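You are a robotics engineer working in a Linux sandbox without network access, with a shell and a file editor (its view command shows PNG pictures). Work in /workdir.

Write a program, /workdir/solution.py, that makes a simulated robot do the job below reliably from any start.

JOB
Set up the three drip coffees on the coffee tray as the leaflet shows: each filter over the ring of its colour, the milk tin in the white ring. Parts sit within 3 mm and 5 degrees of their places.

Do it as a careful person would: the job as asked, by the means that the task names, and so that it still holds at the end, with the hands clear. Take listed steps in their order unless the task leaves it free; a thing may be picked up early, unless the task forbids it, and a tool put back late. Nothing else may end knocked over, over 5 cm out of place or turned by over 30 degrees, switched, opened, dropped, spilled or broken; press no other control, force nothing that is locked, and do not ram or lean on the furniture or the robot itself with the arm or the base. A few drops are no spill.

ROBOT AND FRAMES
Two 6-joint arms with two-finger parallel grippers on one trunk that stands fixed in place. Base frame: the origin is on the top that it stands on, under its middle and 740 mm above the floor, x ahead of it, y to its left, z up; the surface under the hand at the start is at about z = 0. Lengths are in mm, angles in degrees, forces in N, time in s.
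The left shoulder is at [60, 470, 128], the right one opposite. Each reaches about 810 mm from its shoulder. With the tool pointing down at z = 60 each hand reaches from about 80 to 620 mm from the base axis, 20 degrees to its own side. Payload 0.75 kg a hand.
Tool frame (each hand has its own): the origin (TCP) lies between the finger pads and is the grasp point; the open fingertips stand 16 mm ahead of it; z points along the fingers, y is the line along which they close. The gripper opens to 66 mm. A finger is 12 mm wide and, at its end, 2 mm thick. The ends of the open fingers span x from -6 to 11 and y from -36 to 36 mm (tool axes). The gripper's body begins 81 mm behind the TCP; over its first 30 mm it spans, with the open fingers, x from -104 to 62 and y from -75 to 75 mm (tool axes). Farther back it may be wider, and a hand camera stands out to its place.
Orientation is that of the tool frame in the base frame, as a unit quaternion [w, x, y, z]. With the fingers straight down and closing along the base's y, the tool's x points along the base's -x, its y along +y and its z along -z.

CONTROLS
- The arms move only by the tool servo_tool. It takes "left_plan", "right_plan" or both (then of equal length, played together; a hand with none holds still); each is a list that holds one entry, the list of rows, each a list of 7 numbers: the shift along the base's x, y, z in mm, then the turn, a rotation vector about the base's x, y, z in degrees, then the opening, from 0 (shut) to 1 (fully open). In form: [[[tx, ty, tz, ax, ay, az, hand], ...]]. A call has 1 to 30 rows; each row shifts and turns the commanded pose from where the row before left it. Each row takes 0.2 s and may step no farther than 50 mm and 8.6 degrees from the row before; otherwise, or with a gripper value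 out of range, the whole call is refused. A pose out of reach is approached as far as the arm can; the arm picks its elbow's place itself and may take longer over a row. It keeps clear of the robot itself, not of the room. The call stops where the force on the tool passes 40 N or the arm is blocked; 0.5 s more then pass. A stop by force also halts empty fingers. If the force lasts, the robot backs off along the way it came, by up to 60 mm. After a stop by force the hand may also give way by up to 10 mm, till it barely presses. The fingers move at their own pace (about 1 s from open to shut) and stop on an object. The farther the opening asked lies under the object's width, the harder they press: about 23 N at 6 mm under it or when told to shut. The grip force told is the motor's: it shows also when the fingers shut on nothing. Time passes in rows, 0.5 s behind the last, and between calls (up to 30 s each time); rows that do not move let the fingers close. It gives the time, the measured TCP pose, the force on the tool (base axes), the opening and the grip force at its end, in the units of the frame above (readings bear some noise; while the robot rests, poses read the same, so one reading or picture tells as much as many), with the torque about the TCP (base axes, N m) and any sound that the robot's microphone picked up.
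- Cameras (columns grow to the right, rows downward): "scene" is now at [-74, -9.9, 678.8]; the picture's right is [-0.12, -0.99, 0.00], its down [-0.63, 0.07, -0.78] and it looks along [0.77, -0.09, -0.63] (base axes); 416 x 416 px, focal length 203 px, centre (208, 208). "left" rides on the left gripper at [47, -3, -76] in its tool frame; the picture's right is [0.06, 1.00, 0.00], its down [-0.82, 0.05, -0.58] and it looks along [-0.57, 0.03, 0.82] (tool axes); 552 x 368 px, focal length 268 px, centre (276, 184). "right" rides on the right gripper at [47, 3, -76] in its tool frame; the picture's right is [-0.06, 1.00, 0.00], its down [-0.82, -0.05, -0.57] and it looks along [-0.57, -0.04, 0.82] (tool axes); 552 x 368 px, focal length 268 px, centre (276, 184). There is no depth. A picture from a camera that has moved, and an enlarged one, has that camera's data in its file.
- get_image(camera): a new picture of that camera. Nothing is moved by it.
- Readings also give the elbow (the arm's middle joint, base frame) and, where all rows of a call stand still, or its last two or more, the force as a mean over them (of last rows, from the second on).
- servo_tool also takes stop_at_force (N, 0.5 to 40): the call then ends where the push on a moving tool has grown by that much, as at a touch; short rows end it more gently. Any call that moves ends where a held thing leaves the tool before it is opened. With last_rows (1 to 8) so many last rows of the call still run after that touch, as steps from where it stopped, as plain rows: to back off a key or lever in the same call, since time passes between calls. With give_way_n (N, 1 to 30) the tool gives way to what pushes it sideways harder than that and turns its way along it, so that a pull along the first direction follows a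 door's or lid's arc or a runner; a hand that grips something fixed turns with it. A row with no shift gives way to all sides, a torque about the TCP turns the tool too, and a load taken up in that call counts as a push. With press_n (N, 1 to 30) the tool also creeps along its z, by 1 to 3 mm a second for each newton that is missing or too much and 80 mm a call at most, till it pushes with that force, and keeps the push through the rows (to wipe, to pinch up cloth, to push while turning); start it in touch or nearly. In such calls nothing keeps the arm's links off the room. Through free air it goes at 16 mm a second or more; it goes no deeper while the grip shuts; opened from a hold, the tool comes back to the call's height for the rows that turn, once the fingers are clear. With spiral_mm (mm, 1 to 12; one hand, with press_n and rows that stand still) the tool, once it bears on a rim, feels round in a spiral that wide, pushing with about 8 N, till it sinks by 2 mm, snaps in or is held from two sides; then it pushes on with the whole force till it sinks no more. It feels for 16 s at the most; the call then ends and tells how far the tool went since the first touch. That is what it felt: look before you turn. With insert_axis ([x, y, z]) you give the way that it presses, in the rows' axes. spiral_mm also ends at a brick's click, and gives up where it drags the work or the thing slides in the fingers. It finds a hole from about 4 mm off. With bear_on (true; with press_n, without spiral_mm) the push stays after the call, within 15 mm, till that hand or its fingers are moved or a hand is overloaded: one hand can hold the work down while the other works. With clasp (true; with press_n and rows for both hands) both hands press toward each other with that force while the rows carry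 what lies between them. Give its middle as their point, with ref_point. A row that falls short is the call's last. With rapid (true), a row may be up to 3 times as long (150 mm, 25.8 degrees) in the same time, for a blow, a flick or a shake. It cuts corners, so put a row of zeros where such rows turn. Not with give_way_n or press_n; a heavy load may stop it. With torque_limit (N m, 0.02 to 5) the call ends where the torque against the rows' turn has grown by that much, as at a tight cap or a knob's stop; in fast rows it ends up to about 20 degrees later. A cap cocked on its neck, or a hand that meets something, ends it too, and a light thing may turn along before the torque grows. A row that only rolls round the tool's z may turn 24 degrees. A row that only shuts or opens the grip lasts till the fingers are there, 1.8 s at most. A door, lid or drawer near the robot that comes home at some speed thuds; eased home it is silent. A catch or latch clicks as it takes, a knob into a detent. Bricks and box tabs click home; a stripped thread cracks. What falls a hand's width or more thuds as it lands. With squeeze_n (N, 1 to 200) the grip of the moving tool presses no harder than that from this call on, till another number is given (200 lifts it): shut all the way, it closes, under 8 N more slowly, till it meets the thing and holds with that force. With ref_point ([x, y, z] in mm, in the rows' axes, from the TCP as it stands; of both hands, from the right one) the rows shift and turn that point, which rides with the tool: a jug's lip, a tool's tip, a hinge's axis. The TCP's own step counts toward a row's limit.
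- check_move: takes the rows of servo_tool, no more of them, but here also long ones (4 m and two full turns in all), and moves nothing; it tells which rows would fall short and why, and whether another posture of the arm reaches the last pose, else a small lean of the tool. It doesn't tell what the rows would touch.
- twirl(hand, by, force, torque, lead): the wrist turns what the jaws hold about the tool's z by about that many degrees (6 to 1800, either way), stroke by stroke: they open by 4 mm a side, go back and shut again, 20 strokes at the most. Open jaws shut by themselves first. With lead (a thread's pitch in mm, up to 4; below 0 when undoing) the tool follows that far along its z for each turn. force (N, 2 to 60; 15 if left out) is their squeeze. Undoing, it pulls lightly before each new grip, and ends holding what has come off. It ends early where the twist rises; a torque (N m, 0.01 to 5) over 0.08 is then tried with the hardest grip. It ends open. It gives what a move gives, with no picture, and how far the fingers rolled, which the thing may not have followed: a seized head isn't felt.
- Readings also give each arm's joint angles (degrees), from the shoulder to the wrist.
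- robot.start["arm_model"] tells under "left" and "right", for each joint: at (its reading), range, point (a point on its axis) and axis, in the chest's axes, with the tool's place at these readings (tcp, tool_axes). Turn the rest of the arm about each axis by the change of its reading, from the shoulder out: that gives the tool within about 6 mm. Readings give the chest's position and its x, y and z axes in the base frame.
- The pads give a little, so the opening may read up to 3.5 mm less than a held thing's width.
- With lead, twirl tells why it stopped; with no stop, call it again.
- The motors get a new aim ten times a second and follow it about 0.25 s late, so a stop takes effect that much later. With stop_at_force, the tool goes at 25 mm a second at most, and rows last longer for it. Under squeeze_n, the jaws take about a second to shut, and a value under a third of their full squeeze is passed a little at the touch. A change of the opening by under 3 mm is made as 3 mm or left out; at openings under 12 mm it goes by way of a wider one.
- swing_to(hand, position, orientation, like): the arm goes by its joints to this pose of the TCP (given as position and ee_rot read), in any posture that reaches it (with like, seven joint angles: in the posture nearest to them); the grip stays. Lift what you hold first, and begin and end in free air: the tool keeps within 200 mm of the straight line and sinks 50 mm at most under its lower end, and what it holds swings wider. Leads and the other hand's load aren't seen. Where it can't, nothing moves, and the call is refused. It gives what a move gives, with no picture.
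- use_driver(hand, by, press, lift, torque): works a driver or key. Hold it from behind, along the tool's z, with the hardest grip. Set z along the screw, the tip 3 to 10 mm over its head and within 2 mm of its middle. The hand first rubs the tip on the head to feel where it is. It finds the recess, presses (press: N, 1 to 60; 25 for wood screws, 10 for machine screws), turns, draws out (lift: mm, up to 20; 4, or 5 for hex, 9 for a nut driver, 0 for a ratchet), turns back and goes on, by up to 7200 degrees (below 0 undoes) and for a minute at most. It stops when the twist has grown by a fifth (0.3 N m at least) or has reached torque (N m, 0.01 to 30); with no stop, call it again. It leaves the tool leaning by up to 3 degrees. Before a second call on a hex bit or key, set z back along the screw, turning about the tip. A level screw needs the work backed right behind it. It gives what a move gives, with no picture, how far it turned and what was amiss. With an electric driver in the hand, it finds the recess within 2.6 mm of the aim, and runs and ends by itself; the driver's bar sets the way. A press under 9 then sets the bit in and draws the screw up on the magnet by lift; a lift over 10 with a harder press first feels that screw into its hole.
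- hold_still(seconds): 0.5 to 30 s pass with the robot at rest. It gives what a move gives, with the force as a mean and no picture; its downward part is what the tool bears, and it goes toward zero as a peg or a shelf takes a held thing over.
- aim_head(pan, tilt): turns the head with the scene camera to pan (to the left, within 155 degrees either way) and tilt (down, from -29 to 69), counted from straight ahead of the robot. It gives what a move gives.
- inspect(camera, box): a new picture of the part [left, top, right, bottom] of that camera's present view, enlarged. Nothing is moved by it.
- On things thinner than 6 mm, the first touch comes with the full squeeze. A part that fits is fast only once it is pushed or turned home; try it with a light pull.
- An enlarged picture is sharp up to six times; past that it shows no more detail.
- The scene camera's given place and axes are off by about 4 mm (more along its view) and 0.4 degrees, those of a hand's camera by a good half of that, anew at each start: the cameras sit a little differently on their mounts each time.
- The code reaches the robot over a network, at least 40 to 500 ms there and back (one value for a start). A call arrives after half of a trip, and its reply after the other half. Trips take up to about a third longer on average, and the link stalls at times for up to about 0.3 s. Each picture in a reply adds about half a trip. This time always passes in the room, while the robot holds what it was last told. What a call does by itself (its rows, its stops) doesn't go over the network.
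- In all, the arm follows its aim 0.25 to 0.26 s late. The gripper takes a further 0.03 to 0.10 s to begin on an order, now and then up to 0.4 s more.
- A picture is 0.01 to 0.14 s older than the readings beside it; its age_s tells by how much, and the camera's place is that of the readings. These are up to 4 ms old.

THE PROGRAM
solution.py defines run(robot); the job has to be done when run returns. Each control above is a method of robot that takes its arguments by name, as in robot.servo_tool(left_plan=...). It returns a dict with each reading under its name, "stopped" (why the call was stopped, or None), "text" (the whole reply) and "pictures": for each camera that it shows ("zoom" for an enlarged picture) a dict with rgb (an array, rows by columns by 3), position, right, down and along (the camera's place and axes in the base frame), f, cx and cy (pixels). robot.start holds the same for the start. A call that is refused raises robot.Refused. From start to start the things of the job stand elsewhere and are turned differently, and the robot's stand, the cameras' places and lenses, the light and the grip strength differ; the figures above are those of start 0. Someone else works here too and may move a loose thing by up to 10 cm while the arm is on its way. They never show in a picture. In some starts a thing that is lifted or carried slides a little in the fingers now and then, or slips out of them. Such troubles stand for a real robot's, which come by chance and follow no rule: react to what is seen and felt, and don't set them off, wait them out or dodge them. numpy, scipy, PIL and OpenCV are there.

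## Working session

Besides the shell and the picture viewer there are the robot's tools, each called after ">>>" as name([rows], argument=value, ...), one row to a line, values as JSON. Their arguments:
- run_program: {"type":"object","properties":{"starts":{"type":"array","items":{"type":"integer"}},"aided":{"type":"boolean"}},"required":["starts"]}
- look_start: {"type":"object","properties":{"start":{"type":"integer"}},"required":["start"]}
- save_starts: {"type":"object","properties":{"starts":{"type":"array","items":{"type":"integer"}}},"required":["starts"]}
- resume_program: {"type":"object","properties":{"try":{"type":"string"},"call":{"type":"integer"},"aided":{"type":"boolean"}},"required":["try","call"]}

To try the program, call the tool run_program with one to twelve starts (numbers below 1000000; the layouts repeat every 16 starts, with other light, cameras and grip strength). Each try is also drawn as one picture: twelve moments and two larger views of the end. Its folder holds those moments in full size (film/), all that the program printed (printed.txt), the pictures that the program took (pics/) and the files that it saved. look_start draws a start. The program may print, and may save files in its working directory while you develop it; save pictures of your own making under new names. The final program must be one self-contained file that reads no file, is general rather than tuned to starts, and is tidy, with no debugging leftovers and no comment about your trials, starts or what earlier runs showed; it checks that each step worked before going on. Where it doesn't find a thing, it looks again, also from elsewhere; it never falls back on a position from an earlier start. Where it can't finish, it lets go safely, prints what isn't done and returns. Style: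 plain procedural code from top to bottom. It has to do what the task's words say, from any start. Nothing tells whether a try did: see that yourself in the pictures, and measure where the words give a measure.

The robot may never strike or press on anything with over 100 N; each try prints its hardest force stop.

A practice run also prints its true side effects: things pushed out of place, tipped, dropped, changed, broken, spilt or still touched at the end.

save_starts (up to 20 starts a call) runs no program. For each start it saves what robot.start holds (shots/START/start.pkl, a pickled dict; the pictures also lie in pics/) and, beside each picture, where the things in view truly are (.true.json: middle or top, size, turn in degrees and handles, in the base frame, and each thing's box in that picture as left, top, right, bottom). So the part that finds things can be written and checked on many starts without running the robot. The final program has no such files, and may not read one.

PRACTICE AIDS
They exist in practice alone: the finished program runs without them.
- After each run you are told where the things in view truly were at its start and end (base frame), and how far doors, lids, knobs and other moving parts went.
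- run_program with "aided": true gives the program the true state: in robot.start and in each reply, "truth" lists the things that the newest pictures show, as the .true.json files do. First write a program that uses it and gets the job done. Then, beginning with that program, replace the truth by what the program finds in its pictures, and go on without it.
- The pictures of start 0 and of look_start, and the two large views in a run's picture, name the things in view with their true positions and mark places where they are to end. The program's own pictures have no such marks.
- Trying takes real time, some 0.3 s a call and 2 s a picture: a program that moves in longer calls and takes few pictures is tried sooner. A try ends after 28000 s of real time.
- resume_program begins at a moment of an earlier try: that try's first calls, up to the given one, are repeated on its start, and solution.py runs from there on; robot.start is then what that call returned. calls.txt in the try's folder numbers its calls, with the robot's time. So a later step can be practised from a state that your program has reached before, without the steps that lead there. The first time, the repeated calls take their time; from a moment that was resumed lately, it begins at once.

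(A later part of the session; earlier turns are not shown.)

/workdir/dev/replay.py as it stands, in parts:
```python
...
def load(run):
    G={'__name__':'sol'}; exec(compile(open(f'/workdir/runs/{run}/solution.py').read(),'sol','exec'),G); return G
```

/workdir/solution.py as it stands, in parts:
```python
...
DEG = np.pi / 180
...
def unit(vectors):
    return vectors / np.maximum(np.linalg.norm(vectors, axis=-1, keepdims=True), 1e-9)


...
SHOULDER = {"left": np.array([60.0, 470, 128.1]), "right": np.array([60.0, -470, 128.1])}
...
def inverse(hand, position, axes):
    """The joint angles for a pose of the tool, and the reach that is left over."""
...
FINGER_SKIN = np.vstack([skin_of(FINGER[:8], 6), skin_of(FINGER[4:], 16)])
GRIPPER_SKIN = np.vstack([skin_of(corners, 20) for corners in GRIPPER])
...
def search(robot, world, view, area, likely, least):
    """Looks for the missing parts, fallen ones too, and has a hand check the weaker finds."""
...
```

```bash
cd /workdir && cat > dev/g2.py <<'EOF'
import sys,pickle,re,collections; sys.path.insert(0,'/workdir')
from solution import *
np.set_printoptions(precision=0,suppress=True,linewidth=200)
out=pickle.load(open('/workdir/runs/036_start175/guard.pkl','rb'))
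B=[];F=[]
for i,(h,poses,t) in enumerate(out):
    m=re.search(r'\(row (\d+): ([^;]*);(?: short by ([\d.]+) mm and ([\d.]+) degrees)?',t)
    if not m: F+= [(h,p,i%5==4) for p in poses[14::5]]; continue
    if 'body' not in m.group(2): continue
    k=int(m.group(1))-1; s=float(m.group(3))
    if k<4: continue
    d=unit(poses[k][0]-poses[k-1][0]); B.append((h,(poses[k][0]-s*d,poses[k][1]),i%5==4,np.linalg.norm(poses[k][0]-poses[k-1][0])-s,k))
    F+=[(h,p,i%5==4) for p in poses[max(4,k-6):k:2]]
pickle.dump((B,F),open('/tmp/guard.pkl','wb'))
print(len(B),len(F),'post',sum(b[2] for b in B))
print('advance within row',np.percentile([b[3] for b in B],[0,10,50,90,100]))
finger=FINGER_SKIN+[0,33,0]; tool=np.vstack([finger,finger*[1,-1,1],GRIPPER_SKIN])
for post in (False,True):
    print('post',post)
    for h,(p,R),po,adv,k in [b for b in B if b[2]==post][:30]:
        c=np.zeros(3) if post else SHOULDER[h]*[1,1,0]
        P=tool@R.T+p-c; r=np.hypot(P[:,0],P[:,1]); j=r.argmin()
        low=P[:,2]<200
        jl=np.flatnonzero(low)[r[low].argmin()] if low.any() else j
        print(h[0],k,'tcp r %.0f z %.0f az %.0f'%(np.hypot(*(p-c)[:2]),p[2],np.arctan2(*(p-c)[1::-1])/DEG),'nearest r %.0f z %.0f'%(r[j],P[j,2]),tool[j],'low r %.0f z %.0f'%(r[jl],P[jl,2]),tool[jl],'q',inverse(h,p,R)[0]/DEG)
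EOF
OMP_NUM_THREADS=1 python dev/g2.py
```

```text
594 5160 post 58
advance within row [-4. -3.  0.  9. 11.]
post False
l 14 tcp r 157 z 90 az 99 nearest r 69 z 178 [-22.  77. -95.] low r 69 z 178 [-22.  77. -95.] q [  81.  -37.  151.   15.   65. -114.]
r 14 tcp r 139 z 101 az 69 nearest r 68 z 198 [ 22. -77. -95.] low r 68 z 198 [ 22. -77. -95.] q [ 78. -39. 149.  -6.  71.  62.]
l 14 tcp r 107 z 113 az 71 nearest r 16 z 197 [ 22. -77. -95.] low r 16 z 197 [ 22. -77. -95.] q [ 60. -56. 153.   6.  77.  65.]
r 14 tcp r 129 z 102 az 30 nearest r 48 z 248 [-128.   28. -132.] low r 48 z 199 [-111.   28.  -85.] q [  24.  -37.  147.    4.   76. -151.]
l 15 tcp r 174 z 77 az -94 nearest r 83 z 160 [-22.  77. -95.] low r 83 z 160 [-22.  77. -95.] q [-128.  -27.  152.   33.   65. -132.]
l 28 tcp r 187 z 23 az 0 nearest r 100 z 226 [ -46.   32. -215.] low r 102 z 105 [-22.  77. -95.] q [   1.  -23.  157.   -1.   37. -126.]
l 13 tcp r 136 z 98 az -29 nearest r 100 z 195 [ 60. -12. -83.] low r 100 z 195 [ 60. -12. -83.] q [-37. -26. 143.   6.  80.   9.]
l 15 tcp r 151 z 90 az 116 nearest r 116 z 89 [ -3. -36.  16.] low r 116 z 89 [ -3. -36.  16.] q [121. -12. 136.  -4.  84. 130.]
r 13 tcp r 142 z 102 az 67 nearest r 64 z 168 [  7. -77. -68.] low r 64 z 168 [  7. -77. -68.] q [ 89. -36. 148. -16.  74. 106.]
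l 14 tcp r 101 z 113 az -76 nearest r 36 z 180 [ 22. -77. -68.] low r 36 z 180 [ 22. -77. -68.] q [-89. -49. 150.   7.  81.  47.]
r 13 tcp r 113 z 97 az -4 nearest r 49 z 173 [-78. -28. -85.] low r 49 z 173 [-78. -28. -85.] q [-26. -45. 153.  12.  76. 121.]
l 12 tcp r 103 z 123 az -86 nearest r 45 z 171 [ 30. -55. -46.] low r 45 z 171 [ 30. -55. -46.] q [-117.  -42.  148.   15.   88.   32.]
l 20 tcp r 150 z 72 az -96 nearest r 116 z 98 [ 19. -47. -15.] low r 116 z 98 [ 19. -47. -15.] q [-107.  -12.  140.    8.   78.   27.]
r 14 tcp r 153 z 95 az 43 nearest r 74 z 163 [ 22.  77. -68.] low r 74 z 163 [ 22.  77. -68.] q [ 44. -36. 147.  -1.  68. -65.]
l 14 tcp r 138 z 97 az -22 nearest r 101 z 193 [ 60. -12. -83.] low r 101 z 193 [ 60. -12. -83.] q [-27. -27. 143.   4.  78.  21.]
l 25 tcp r 181 z 46 az 103 nearest r 96 z 136 [-22.  77. -95.] low r 96 z 136 [-22.  77. -95.] q [ 104.  -24.  151.   -1.   50. -108.]
l 14 tcp r 143 z 108 az -100 nearest r 63 z 201 [  7.  77. -95.] low r 64 z 188 [  7.  77. -82.] q [-96. -40. 147.  -3.  72. -84.]
r 18 tcp r 134 z 86 az 22 nearest r 75 z 192 [-22.  77. -95.] low r 75 z 192 [-22.  77. -95.] q [  38.  -34.  149.  -11.   72. -117.]
r 13 tcp r 115 z 107 az -69 nearest r 32 z 169 [ 22.  77. -68.] low r 32 z 169 [ 22.  77. -68.] q [-105.  -43.  152.   20.   81. -103.]
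r 14 tcp r 117 z 105 az -34 nearest r 10 z 227 [ -95.  -28. -132.] low r 12 z 195 [ -95.  -28. -101.] q [-36. -51. 153.   1.  73. 158.]
l 14 tcp r 133 z 100 az -19 nearest r 58 z 170 [ 22. -77. -68.] low r 58 z 170 [ 22. -77. -68.] q [ -3. -36. 148. -11.  75.  95.]
l 13 tcp r 99 z 112 az -87 nearest r 49 z 202 [ 60. -12. -83.] low r 56 z 152 [ 30. -55. -46.] q [-114.  -45.  150.   13.   85.    9.]
l 13 tcp r 118 z 101 az -49 nearest r 56 z 182 [ 22. -77. -68.] low r 56 z 182 [ 22. -77. -68.] q [-62. -33. 146.   8.  81.  58.]
l 15 tcp r 139 z 106 az 101 nearest r 82 z 151 [ 30. -55. -46.] low r 82 z 151 [ 30. -55. -46.] q [ 99. -40. 148.   2.  72.  38.]
r 25 tcp r 153 z 40 az 91 nearest r 102 z 115 [ 60. -12. -83.] low r 102 z 115 [ 60. -12. -83.] q [132.  -7. 151. -33.  69.  55.]
l 14 tcp r 128 z 110 az -102 nearest r 70 z 196 [ 60.  12. -83.] low r 70 z 196 [ 60.  12. -83.] q [-87. -41. 148. -10.  77.  -8.]
l 14 tcp r 109 z 104 az 6 nearest r 28 z 199 [ 22.  77. -95.] low r 28 z 199 [ 22.  77. -95.] q [  6. -48. 151.  -0.  77. -74.]
l 14 tcp r 123 z 107 az 60 nearest r 52 z 169 [ 22. -77. -68.] low r 52 z 169 [ 22. -77. -68.] q [ 49. -45. 150.   7.  75.  46.]
r 16 tcp r 110 z 96 az -45 nearest r 77 z 189 [ 60.  12. -83.] low r 77 z 189 [ 60.  12. -83.] q [-55. -32. 147.   6.  81. -33.]
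r 14 tcp r 148 z 96 az 103 nearest r 92 z 183 [ 22.  77. -68.] low r 92 z 183 [ 22.  77. -68.] q [ 95. -22. 140.   6.  79. -84.]
post True
l 15 tcp r 78 z 79 az 25 nearest r 24 z 123 [-26. -55. -46.] low r 24 z 123 [-26. -55. -46.] q [-91.  13. 104.   7.  51.  -1.]
l 13 tcp r 70 z 104 az 43 nearest r 5 z 199 [-78. -28. -85.] low r 5 z 199 [-78. -28. -85.] q [-106.    8.  112.   42.   52.  -52.]
r 8 tcp r 78 z 171 az -50 nearest r 5 z 257 [-78.  -9. -85.] low r 63 z 194 [-20.  33. -30.] q [ 96.   7.  94. -11.  74. -22.]
l 18 tcp r 84 z 70 az 35 nearest r 14 z 144 [ -7. -77. -68.] low r 14 z 144 [ -7. -77. -68.] q [-83.  27.  84. -12.  84.  -6.]
l 14 tcp r 100 z 107 az 38 nearest r 8 z 192 [-95.  -9. -85.] low r 8 z 192 [-95.  -9. -85.] q [-92.   7. 105.  10.  58.  33.]
r 22 tcp r 72 z 71 az -7 nearest r 19 z 166 [ 60. -12. -93.] low r 19 z 166 [ 60. -12. -93.] q [ 90.  20.  94.  -3.  58. 134.]
r 13 tcp r 75 z 103 az -101 nearest r 8 z 233 [ -78.    9. -132.] low r 9 z 186 [-78.   9. -85.] q [98. 13. 98.  6. 70. 12.]
r 13 tcp r 76 z 94 az -8 nearest r 2 z 164 [ 22.  58. -82.] low r 2 z 164 [ 22.  58. -82.] q [103.  12. 113. -59.  44. 134.]
l 5 tcp r 125 z 234 az 82 nearest r 41 z 306 [-111.   28.  -85.] low r 41 z 306 [-111.   28.  -85.] q [-113.    1.   93.   29.   95.   -1.]
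l 15 tcp r 72 z 85 az 88 nearest r 1 z 230 [ -95.   -9. -132.] low r 8 z 181 [-78.  -9. -85.] q [-98.   8. 108.   0.  54. -10.]
r 22 tcp r 82 z 70 az -36 nearest r 2 z 202 [ -78.   28. -132.] low r 2 z 186 [ -78.   28. -116.] q [ 88.  20.  94.   2.  69. -43.]
r 19 tcp r 68 z 84 az 1 nearest r 13 z 130 [ 30.  55. -46.] low r 13 z 130 [ 30.  55. -46.] q [90. 21. 89. -2. 63. 44.]
r 21 tcp r 87 z 59 az -27 nearest r 22 z 142 [-22.  77. -68.] low r 22 z 142 [-22.  77. -68.] q [ 83.  17. 102.  11.  56.   4.]
r 14 tcp r 80 z 110 az 12 nearest r 7 z 200 [-78.  -9. -85.] low r 21 z 198 [-78.   9. -85.] q [  86.   25.   78.    5.   74. -110.]
l 24 tcp r 75 z 57 az 42 nearest r 29 z 150 [-22. -77. -68.] low r 29 z 150 [-22. -77. -68.] q [-84.  10. 116. -23.  38.  -4.]
l 26 tcp r 84 z 49 az 66 nearest r 49 z 51 [-3. 36. 16.] low r 49 z 51 [-3. 36. 16.] q [-85.   5. 128. -42.  28. 128.]
l 28 tcp r 91 z 50 az 81 nearest r 30 z 93 [ 30.  55. -46.] low r 30 z 93 [ 30.  55. -46.] q [-98.  15. 106.   2.  62. 130.]
r 9 tcp r 77 z 177 az -41 nearest r 3 z 205 [-23. -55. -58.] low r 3 z 193 [-26. -55. -46.] q [103.  18.  81. -29.  93. -91.]
r 13 tcp r 157 z 112 az -24 nearest r 5 z 174 [-111.    9. -132.] low r 5 z 174 [-111.    9. -132.] q [ 89.  27.  80. -23.  94. -67.]
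r 20 tcp r 82 z 57 az -94 nearest r 3 z 174 [ -95.   28. -101.] low r 3 z 174 [ -95.   28. -101.] q [111.  18. 103. -25.  67.  80.]
l 26 tcp r 110 z 39 az 58 nearest r 21 z 125 [ 22. -77. -95.] low r 21 z 125 [ 22. -77. -95.] q [-91.  17. 105.   1.  65. -69.]
r 23 tcp r 90 z 43 az -86 nearest r 54 z 40 [ -3. -36.  16.] low r 54 z 40 [ -3. -36.  16.] q [  81.    7.  134.   75.   35. -134.]
r 28 tcp r 171 z 36 az -76 nearest r 19 z 112 [-111.   28. -132.] low r 19 z 112 [-111.   28. -132.] q [ 98.  17. 110.  -7.  76.  23.]
r 7 tcp r 59 z 190 az -109 nearest r 2 z 305 [  25.   -8. -127.] low r 4 z 196 [ 24.  42. -30.] q [ 91.  25.  67.  21. 108. 143.]
r 24 tcp r 90 z 61 az -42 nearest r 33 z 140 [ 22. -77. -68.] low r 33 z 140 [ 22. -77. -68.] q [  95.    5.  123.  -27.   28. -117.]
r 6 tcp r 51 z 236 az 1 nearest r 2 z 393 [  28.   -9. -162.] low r 2 z 393 [  28.   -9. -162.] q [  99.   16.   69.  -18.   87. -158.]
r 14 tcp r 83 z 80 az -123 nearest r 6 z 154 [-78.  -9. -85.] low r 6 z 154 [-78.  -9. -85.] q [ 88.  16. 107.  43.  63. -35.]
l 21 tcp r 96 z 49 az 83 nearest r 16 z 144 [ 22.  77. -95.] low r 16 z 144 [ 22.  77. -95.] q [-97.  13. 109.  -1.  58. 107.]
l 22 tcp r 117 z 64 az 105 nearest r 7 z 150 [-111.   -9.  -85.] low r 7 z 150 [-111.   -9.  -85.] q [-91.   9. 116. -31.  56.  18.]
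l 8 tcp r 136 z 192 az 68 nearest r 23 z 378 [ -46.   32. -215.] low r 104 z 199 [-14.  47. -15.] q [-98.   8.  89.  11.  99.  43.]
```

```bash
cd /workdir && cat > dev/g3.py <<'EOF'
import sys,pickle; sys.path.insert(0,'/workdir')
from solution import *
from scipy.optimize import least_squares
np.set_printoptions(precision=1,suppress=True,linewidth=200)
B,F=pickle.load(open('/tmp/guard.pkl','rb'))
finger=FINGER_SKIN+[0,33,0]; fing=np.vstack([finger,finger*[1,-1,1]])
def pts(L,tool): return np.array([tool@R.T+p-SHOULDER[h]*[1,1,0] for h,(p,R),*_ in L])
b=[x for x in B if not x[2]]; f=[x for x in F if not x[2]]
def sd_box(P,a,bb,H):
    d=np.stack([np.abs(P[...,0])-a,np.abs(P[...,1])-bb,P[...,2]-H],-1)
    return (np.linalg.norm(d.clip(0),axis=-1)+d.max(-1).clip(None,0)).min(-1)
def sd_cyl(P,a,H):
    d=np.stack([np.hypot(P[...,0],P[...,1])-a,P[...,2]-H],-1)
    return (np.linalg.norm(d.clip(0),axis=-1)+d.max(-1).clip(None,0)).min(-1)
for name,tool in (('fingers',fing),('all',np.vstack([fing,GRIPPER_SKIN]))):
    P=pts(b,tool); Q=pts(f[::2],tool)
    r=least_squares(lambda x: sd_box(P,*x[:3])-x[3],[100,100,80,5],loss='soft_l1',f_scale=2); print(name,'box',r.x,np.percentile(r.fun,[0,2,10,50,90,98,100]),'free',np.percentile(sd_box(Q,*r.x[:3])-r.x[3],[0,1,5]))
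    r=least_squares(lambda x: sd_cyl(P,*x[:2])-x[2],[110,80,5],loss='soft_l1',f_scale=2); print(name,'cyl',r.x,np.percentile(r.fun,[0,2,10,50,90,98,100]),'free',np.percentile(sd_cyl(Q,*r.x[:2])-r.x[2],[0,1,5]))
# picture: TCP at the boundary, side view and top view
img=np.full((500,1100,3),255,np.uint8)
for h,(p,R),*_ in b:
    v=p-SHOULDER[h]*[1,1,0]
    cv2.circle(img,(int(2*np.hypot(*v[:2])),int(480-2*v[2])),2,(0,0,255),-1)
    cv2.circle(img,(int(800+v[0]),int(250-v[1])),2,(int(min(255,v[2]*2)),0,int(max(0,255-v[2]*2))),-1)
for h,(p,R),*_ in f:
    v=p-SHOULDER[h]*[1,1,0]; cv2.circle(img,(int(2*np.hypot(*v[:2])),int(480-2*v[2])),1,(0,160,0),-1)
for k in range(0,260,50): cv2.putText(img,str(k),(2*k,497),0,0.4,(0,0,0)); cv2.putText(img,str(k),(0,480-2*k),0,0.4,(0,0,0))
cv2.rectangle(img,(700,150),(900,350),(0,0,0),1)
cv2.imwrite('/workdir/viz/guard.png',img)
EOF
OMP_NUM_THREADS=1 python dev/g3.py
```

```text
fingers box [ 209.   208.7  191.5 -103.4] [-26.6 -16.4  -9.4  -0.1   6.1  17.9  54.8] free [-24.1 -13.5  -5.7]
fingers cyl [184.8 159.2 -70.8] [-13.8  -9.1  -5.1  -0.1   4.7  18.5  55.7] free [-16.7  -5.8   0.2]
all box [118.8 115.8 102.1 -14. ] [-24.6 -15.8  -8.3  -0.    6.1  12.1  47.5] free [-22.2 -13.4  -5.3]
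all cyl [184.5 161.  -72.3] [-23.2 -10.3  -5.3  -0.    3.8  10.6  47. ] free [-21.4  -6.9  -0.7]
```

View /workdir/viz/guard.png

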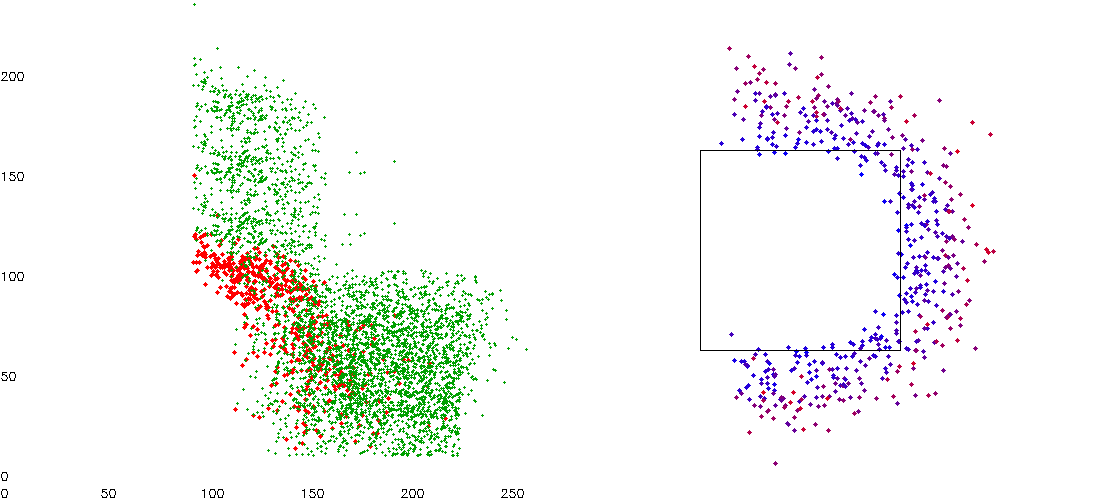

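```bash
cd /workdir && cat > dev/g4.py <<'EOF'
import sys,pickle; sys.path.insert(0,'/workdir')
from solution import *
from scipy.optimize import least_squares, minimize
np.set_printoptions(precision=1,suppress=True,linewidth=200)
B,F=pickle.load(open('/tmp/guard.pkl','rb'))
finger=FINGER_SKIN+[0,33,0]; fing=np.vstack([finger,finger*[1,-1,1]])
def pts(L,tool): return np.array([tool@R.T+p-SHOULDER[h]*[1,1,0] for h,(p,R),*_ in L])
b=[x for x in B if not x[2]]; f=[x for x in F if not x[2]]
# envelope: for each (r,z) cell, whether any free pose puts a finger / body point there
img=np.full((560,1200,3),255,np.uint8)
for k,(tool) in enumerate((fing,GRIPPER_SKIN)):
    Q=pts(f,tool).reshape(-1,3); r=np.hypot(Q[:,0],Q[:,1])
    ok=(r<290)&(Q[:,2]<270)&(Q[:,2]>-8)
    img[(540-2*Q[ok,2]).astype(int),(600*k+2*r[ok]).astype(int)]=(0,140,0)
    for j in range(0,260,50): cv2.putText(img,str(j),(600*k+2*j,557),0,0.4,(0,0,0)); cv2.putText(img,str(j),(600*k,540-2*j),0,0.4,(0,0,0))
cv2.imwrite('/workdir/viz/guard.png',img)
EOF
OMP_NUM_THREADS=1 python dev/g4.py
```

```text
(no output)
```

View /workdir/viz/guard.png

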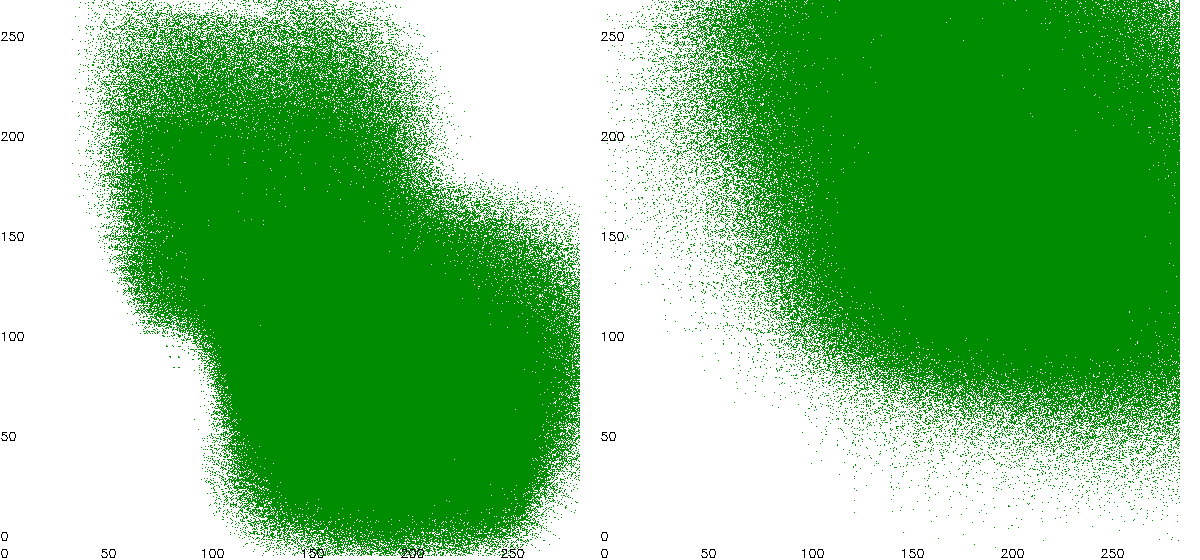

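```bash
cd /workdir && cat > dev/g5.py <<'EOF'
import sys,pickle; sys.path.insert(0,'/workdir')
from solution import *
from scipy.optimize import least_squares
np.set_printoptions(precision=1,suppress=True,linewidth=200)
B,F=pickle.load(open('/tmp/guard.pkl','rb'))
b=[x for x in B if not x[2]]; f=[x for x in F if not x[2]]
# guard as spheres on the finger + cylinder
def rel(L): return np.array([p-SHOULDER[h]*[1,1,0] for h,(p,R),*_ in L]),np.array([R for h,(p,R),*_ in L])
pb,Rb=rel(b); pf,Rf=rel(f)
def sd(P,a,H):
    d=np.stack([np.hypot(P[...,0],P[...,1])-a,P[...,2]-H],-1)
    return np.linalg.norm(d.clip(0),axis=-1)+d.max(-1).clip(None,0)
finger=FINGER_SKIN+[0,33,0]; fing=np.vstack([finger,finger*[1,-1,1]])
P=np.einsum('nij,kj->nki',Rb,fing)+pb[:,None]
s=sd(P,110,95); j=s.argmin(1); m=s.min(1); near=P[np.arange(len(P)),j]
az=np.arctan2(near[:,1],near[:,0])/DEG
side=near[:,2]<80
print('side contacts',side.sum())
for lo in range(-135,135,15):
    k=side&(az>=lo)&(az<lo+15)
    if k.any(): print(lo,np.sort(m[k]).round().astype(int))
print('by height')
for lo in range(0,140,10):
    k=(near[:,2]>=lo)&(near[:,2]<lo+10)
    if k.any(): print(lo,k.sum(),np.percentile(m[k],[0,25,50,75,100]))
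print('by finger level')
for lo in range(-70,20,10):
    k=(fing[j,2]>=lo)&(fing[j,2]<lo+10)
    if k.any(): print(lo,k.sum(),np.percentile(m[k],[0,25,50,75,100]))
print('outliers')
for i in np.argsort(-m)[:16]: print(m[i].round(),pb[i],near[i],fing[j[i]],inverse(b[i][0],*b[i][1])[0]/DEG, b[i][4])
EOF
OMP_NUM_THREADS=1 python dev/g5.py; cat dev/t59.py | head -60
```

```text
side contacts 30
-135 [-5]
-120 [ 5 15]
-105 [ 1  1 10 14]
-90 [-5  0  7]
-75 [-9 -2]
-45 [9]
-15 [-2 11]
0 [ 5 24]
15 [8]
30 [14 30]
60 [-5 -5 -5 -3]
75 [-6 -4  0  4]
90 [ 4 10]
by height
10 2 [-5.1 -5.  -4.9 -4.9 -4.8]
20 1 [3.6 3.6 3.6 3.6 3.6]
30 1 [-9. -9. -9. -9. -9.]
40 3 [0.1 2.4 4.7 7.  9.3]
50 7 [-5.7 -1.6  0.7  5.7 11.1]
60 8 [-4.9  7.1 11.9 14.5 29.5]
70 8 [-5.1 -3.6 -1.8  2.6 24.1]
80 241 [-12.1  -7.5  -5.9  -2.8  15.6]
90 246 [-4.9 -3.3 -0.6  2.5 59.9]
100 14 [ 5.3  7.8 11.7 21.8 43.3]
110 4 [16.4 18.1 30.3 45.2 55.2]
130 1 [42.1 42.1 42.1 42.1 42.1]
by finger level
-70 11 [ 2.7 10.6 13.7 22.6 59.9]
-60 5 [ 6.4  8.8  9.3 14.5 32.8]
-50 81 [-9.  -0.4  3.4  8.3 55.2]
-40 39 [-12.1  -2.    0.6   4.2   8.4]
-20 56 [-10.5  -2.9   0.1   4.1   8.9]
-10 45 [-8.5 -4.1 -1.   1.7  9.3]
0 37 [-11.   -5.1  -0.5   2.1   6.8]
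10 262 [-10.6  -7.1  -4.7  -2.9  42.1]
outliers
60.0 [172.2 127.1  26.9] [152.3  74.9  99. ] [-20.  55. -70.] [  54.5  -16.6  153.6  -31.8   39.1 -127. ] 27
55.0 [ -24.1 -213.4   58.5] [  -2.5 -162.7  111.2] [-26. -55. -46.] [-132.3  -12.2  149.8   46.2   60.6  101.4] 23
43.0 [-70.8 201.8  46.8] [-25.6 149.6 106.4] [-20.  55. -70.] [ 125.6  -24.9  155.3  -29.    38.3 -115.8] 24
42.0 [ 61.6  75.1 152.2] [ 34.7  54.6 137.1] [ -3.  -33.   16.5] [  3.7 -41.6 144.5  21.1  98.9  46.4] 10
42.0 [139.3 149.5  59.6] [ 95.3 114.2 110.9] [-26. -55. -46.] [  6.9  -9.7 149.9  46.3  65.7  92.6] 22
38.0 [ -9.5 197.   82. ] [ 25.9 143.4 106.6] [-26.  44. -46.] [ 102.7  -45.8  160.6  -16.3   37.3 -144.9] 15
33.0 [175.9 -98.9  60.2] [130.5 -56.3 104.2] [-26. -55. -46.] [-68.  -17.4 153.9  46.9  59.6  90.3] 21
33.0 [157.3 -90.   32.1] [120.3 -77.1  92.4] [ 27. -33. -58.] [  4.5 -17.7 157.3 -40.7  51.7  56.6] 26
30.0 [190.1 115.6  31. ] [118.   74.3  68.8] [-20.  55. -70.] [ 66.5 -13.  160.3 -66.1  44.6 -45.9] 29
24.0 [167.9 -30.9  28.2] [133.7  10.1  71.6] [-26. -44. -46.] [-12.7 -25.1 156.4   2.8  43.4 160.3] 26
23.0 [  15.6 -174.2   56.8] [  18.6 -130.5  103.6] [ 30.  33. -46.] [-131.9  -19.4  158.    45.6   63.9  -67.8] 20
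19.0 [142.8 -95.5  47.2] [112.6 -63.8  93.9] [ 30.  33. -46.] [-78.5 -20.5 159.4  44.6  59.6 -66.8] 21
19.0 [106.1  24.1 132.2] [ 73.9   9.4 113.7] [  7.5 -35.5  16.5] [ 64.1 -36.  148.  -25.2  94.5 139.9] 11
17.0 [ -1.4 152.8  40.3] [ -4.3 126.4  98.6] [ 30. -33. -46.] [131.9  -6.5 150.7 -32.7  69.3  55.4] 25
17.0 [-10.2 185.3  77. ] [ 23.5 122.1 103.5] [-26.  55. -46.] [ 119.8  -43.4  161.1  -34.4   47.5 -108.4] 20
16.0 [ 84.5  48.  121.9] [ 63.7  19.3 111.4] [-3.  33.  16.5] [ 76.3 -38.4 149.2 -20.7  92.3 -57.7] 12
# feasibility of standing up fallen parts, in the state in which their turn has come
exec(open('dev/lib.py').read())
import time,copy
def apply(m):
    p,g=m['part'],m['goal']
    if is_fallen(g): p.update(costs={},p=g['p'].copy(),R=g['R'].copy(),ring=None,seat=None); return
    p.update(costs={},p=g['p'].copy(),R=about_z(yaw_of(aligning(g['R'][:,2],UP)@g['R'])),ring=g.get('ring'),seat=g.get('seat'))
    if p['kind']=='disc' and g.get('ring'): p['p'][2]=126
    if not g.get('ring'): p['p'][2]=22 if on_tray(W0,p['p'][None,:2])[0][0] else 8
def states(s):
    global W0
    f=f'/workdir/dev/cache/states{s}.pkl'
    if os.path.exists(f): return pickle.load(open(f,'rb'))
    W=pickle.load(open(f'/tmp/world{s}.pkl','rb')); W['leaflet']=find_leaflet(W['head']); W['ground']=ground_of(W); W0=W
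    for k in ('head','whole'): W.pop(k)
    out=[]
    while open_goals(W,COUNT):
        m=next_move(W); out.append(copy.deepcopy((W,[k for k,p in enumerate(W['parts']) if p is m['part']][0]))); apply(m)
    pickle.dump(out,open(f,'wb')); return out
import os
def fallen_case(s,kind,rng):
    S=[(W,k) for W,k in states(s) if W['parts'][k]['kind']==kind]
    W,k=copy.deepcopy(S[rng.integers(len(S))]); p=W['parts'][k]; W['ground']=ground_of(W)
    for _ in range(200):
        far=rng.choice([25,50,130]) if kind in('tin','glass') else 25
        place=p['p'][:2]+rng.normal(0,far,2); tilt=rng.choice(TIPPED[kind])*DEG
        pos,R=lying(W,kind,tilt,rng.uniform(0,2*np.pi),place[None]); q=dict(p,p=pos[0],R=R[0],costs={})
        if kind=='chamber': q['R']=q['R']@about_z(rng.choice([-1,1])*rng.uniform(35,90)*DEG if tilt>80*DEG else 0)
        pts=skin_of_part(q)@q['R'].T+q['p']
        if place[0]>685 or abs(place[1])>610 or on_tray(W,place[None])[0][0]: continue
        if clearance(pts[None],np.zeros(len(pts)),standing(W,p),[W['leaflet']]+W['ground'][1:4]+W['ground'][5:])[0]>0.5: break
    p.update(q)
    return W,p
if __name__=='__main__':
  for s in eval(sys.argv[1]):
    for kind in sys.argv[2].split(','):
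      for seed in range(int(sys.argv[3])):
        rng=np.random.default_rng([s,seed,len(kind)]); W,p=fallen_case(s,kind,rng); W0=W; t0=time.time()
        h=min(HANDS,key=lambda h:np.linalg.norm(p['p']-SHOULDER[h]))
        txt='%d/%d %s %s r%.0f head %.0f: '%(s,seed,kind,middle_of(p)[:2].round(),np.linalg.norm((middle_of(p)-SHOULDER[h])[:2]),((top_heading(p)-heading_of(h,p['p']))/DEG+180)%360-180)
        for k in range(4):
            m=next_move(W)
            if m is None: txt+='NONE'; break
            txt+='%s%s>%s %s%.0f c%.0f | '%('' if m['part'] is p else 'other ',m['part']['kind'],m['goal'].get('ring') or m['goal']['p'][:2].round(),m['hand'][0],m['lean']/DEG,m['cost']); apply(m)
            if not is_fallen(p): txt+='OK'; break
        print(txt,'t%.0f'%(time.time()-t0),flush=True)
```

```bash
cd /workdir && grep -n "POST_TOP\|\"ground\"\|\"failed\"" src/*.py && cat dev/sub.py && cat dev/lib.py | head -30 && ls dev/cache | head -30
```

```text
src/d_arm.py:5:POST_TOP = np.array([0.0, 0, 190])
src/f_plan.py:59:    feet = [(SHOULDER[hand] - 40 * UP, 90) for hand in HANDS] + [(POST_TOP, 60)]
src/f_plan.py:157:    snug = clearance(points[:3], margins, touching, world["ground"]).min()
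src/f_plan.py:158:    if snug < 0 and clearance(points[:3], margins / 2, touching, world["ground"]).min() < 0:
src/f_plan.py:243:            effort += 8 * sum(likeness(move, hand, lean, first) for move in part.get("failed", []))
src/f_plan.py:335:    blocks = world["ground"] + [world["leaflet"]]
src/i_track.py:50:    world["leaflet"], world["ground"] = find_leaflet(world["head"]), ground_of(world)
src/i_track.py:77:        world["ground"] = ground_of(world)
src/i_track.py:197:    world["leaflet"], world["ground"] = find_leaflet(world["head"]), ground_of(world)
src/j_job.py:94:                    and clearance(points, margins, [seat] if seat else [], world["ground"]).min() > -1):
src/j_job.py:194:    part.setdefault("failed", []).append(move)
def sub(f,a,b):
    s=open(f).read(); assert s.count(a)==1,(f,a,s.count(a)); open(f,'w').write(s.replace(a,b))
def between(f,start,end,b):
    s=open(f).read(); i=s.index(start); j=s.index(end,i) if end else len(s); open(f,'w').write(s[:i]+b+s[j:])
import glob,pickle,sys,json
sys.path.insert(0,'/workdir/dev')
for _f in sorted(glob.glob('/workdir/src/[a-y]_*.py')): exec(compile(open(_f).read(),_f,'exec'))
np.set_printoptions(precision=2,suppress=True,linewidth=200)
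def truth_parts(things):
    out=[]
    for t in things:
        n=t['name']; c=np.array(t['centre'])
        if 'tray' in n:
            for col,dx,dy in (('white',1,1),('teal',1,-1),('gold',-1,1),('red',-1,-1)):
                out.append(new_part('ring',col,[c[0]+52*dx,c[1]+52*dy,22]))
            continue
        kind=[k for k in ('glass','tin','plate','chamber','disc','lid') if k in n.split()]
        if not kind: continue
        kind=kind[0]; col=n.split()[0] if kind in('plate','chamber','lid') else None
        p=new_part(kind,col,c-[0,0,HEIGHT[kind]/2],about_z(t['yaw']*DEG)); p['tilt']=t['tilt']; p['handles']=True
        out.append(p)
    return out
def draw(view,parts,scale=2,only=None,col=(255,0,255)):
    im=cv2.resize(view['rgb'][:,:,::-1],None,fx=scale,fy=scale,interpolation=cv2.INTER_CUBIC)
    for part in (only or parts):
        P,T=visible_outline(view,part,parts)
        for u in project(view,P):
            x,y=np.rint((u+.5)*scale-.5).astype(int); im[y:y+1+(scale>1),x:x+1+(scale>1)]=col
    return im
def mat(q): return Rotation.from_quat([q[1],q[2],q[3],q[0]]).as_matrix()
def shade(view,im,D=300):
    h,w=view['rgb'].shape[:2]; uu,vv=np.meshgrid(np.arange(w),np.arange(h))
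    d=np.c_[(uu.ravel()-view['centre'][0])/view['f'],(vv.ravel()-view['centre'][1])/view['f'],np.ones(h*w)]@view['R'].T
    m=hidden_by_blocks(view['p']+D*d,view['p'],view['blocks']).reshape(h,w).astype(np.uint8)
states0.pkl
states1.pkl
states10.pkl
states11.pkl
states12.pkl
states13.pkl
states14.pkl
states15.pkl
states2.pkl
states3.pkl
states4.pkl
states5.pkl
states6.pkl
states7.pkl
states8.pkl
states9.pkl
true_018_start10.pkl
true_018_start3.pkl
true_019_start3.pkl
true_019_start5.pkl
true_019_start9.pkl
world0.pkl
world1.pkl
world10.pkl
world11.pkl
world12.pkl
world13.pkl
world14.pkl
world15.pkl
world2.pkl
```

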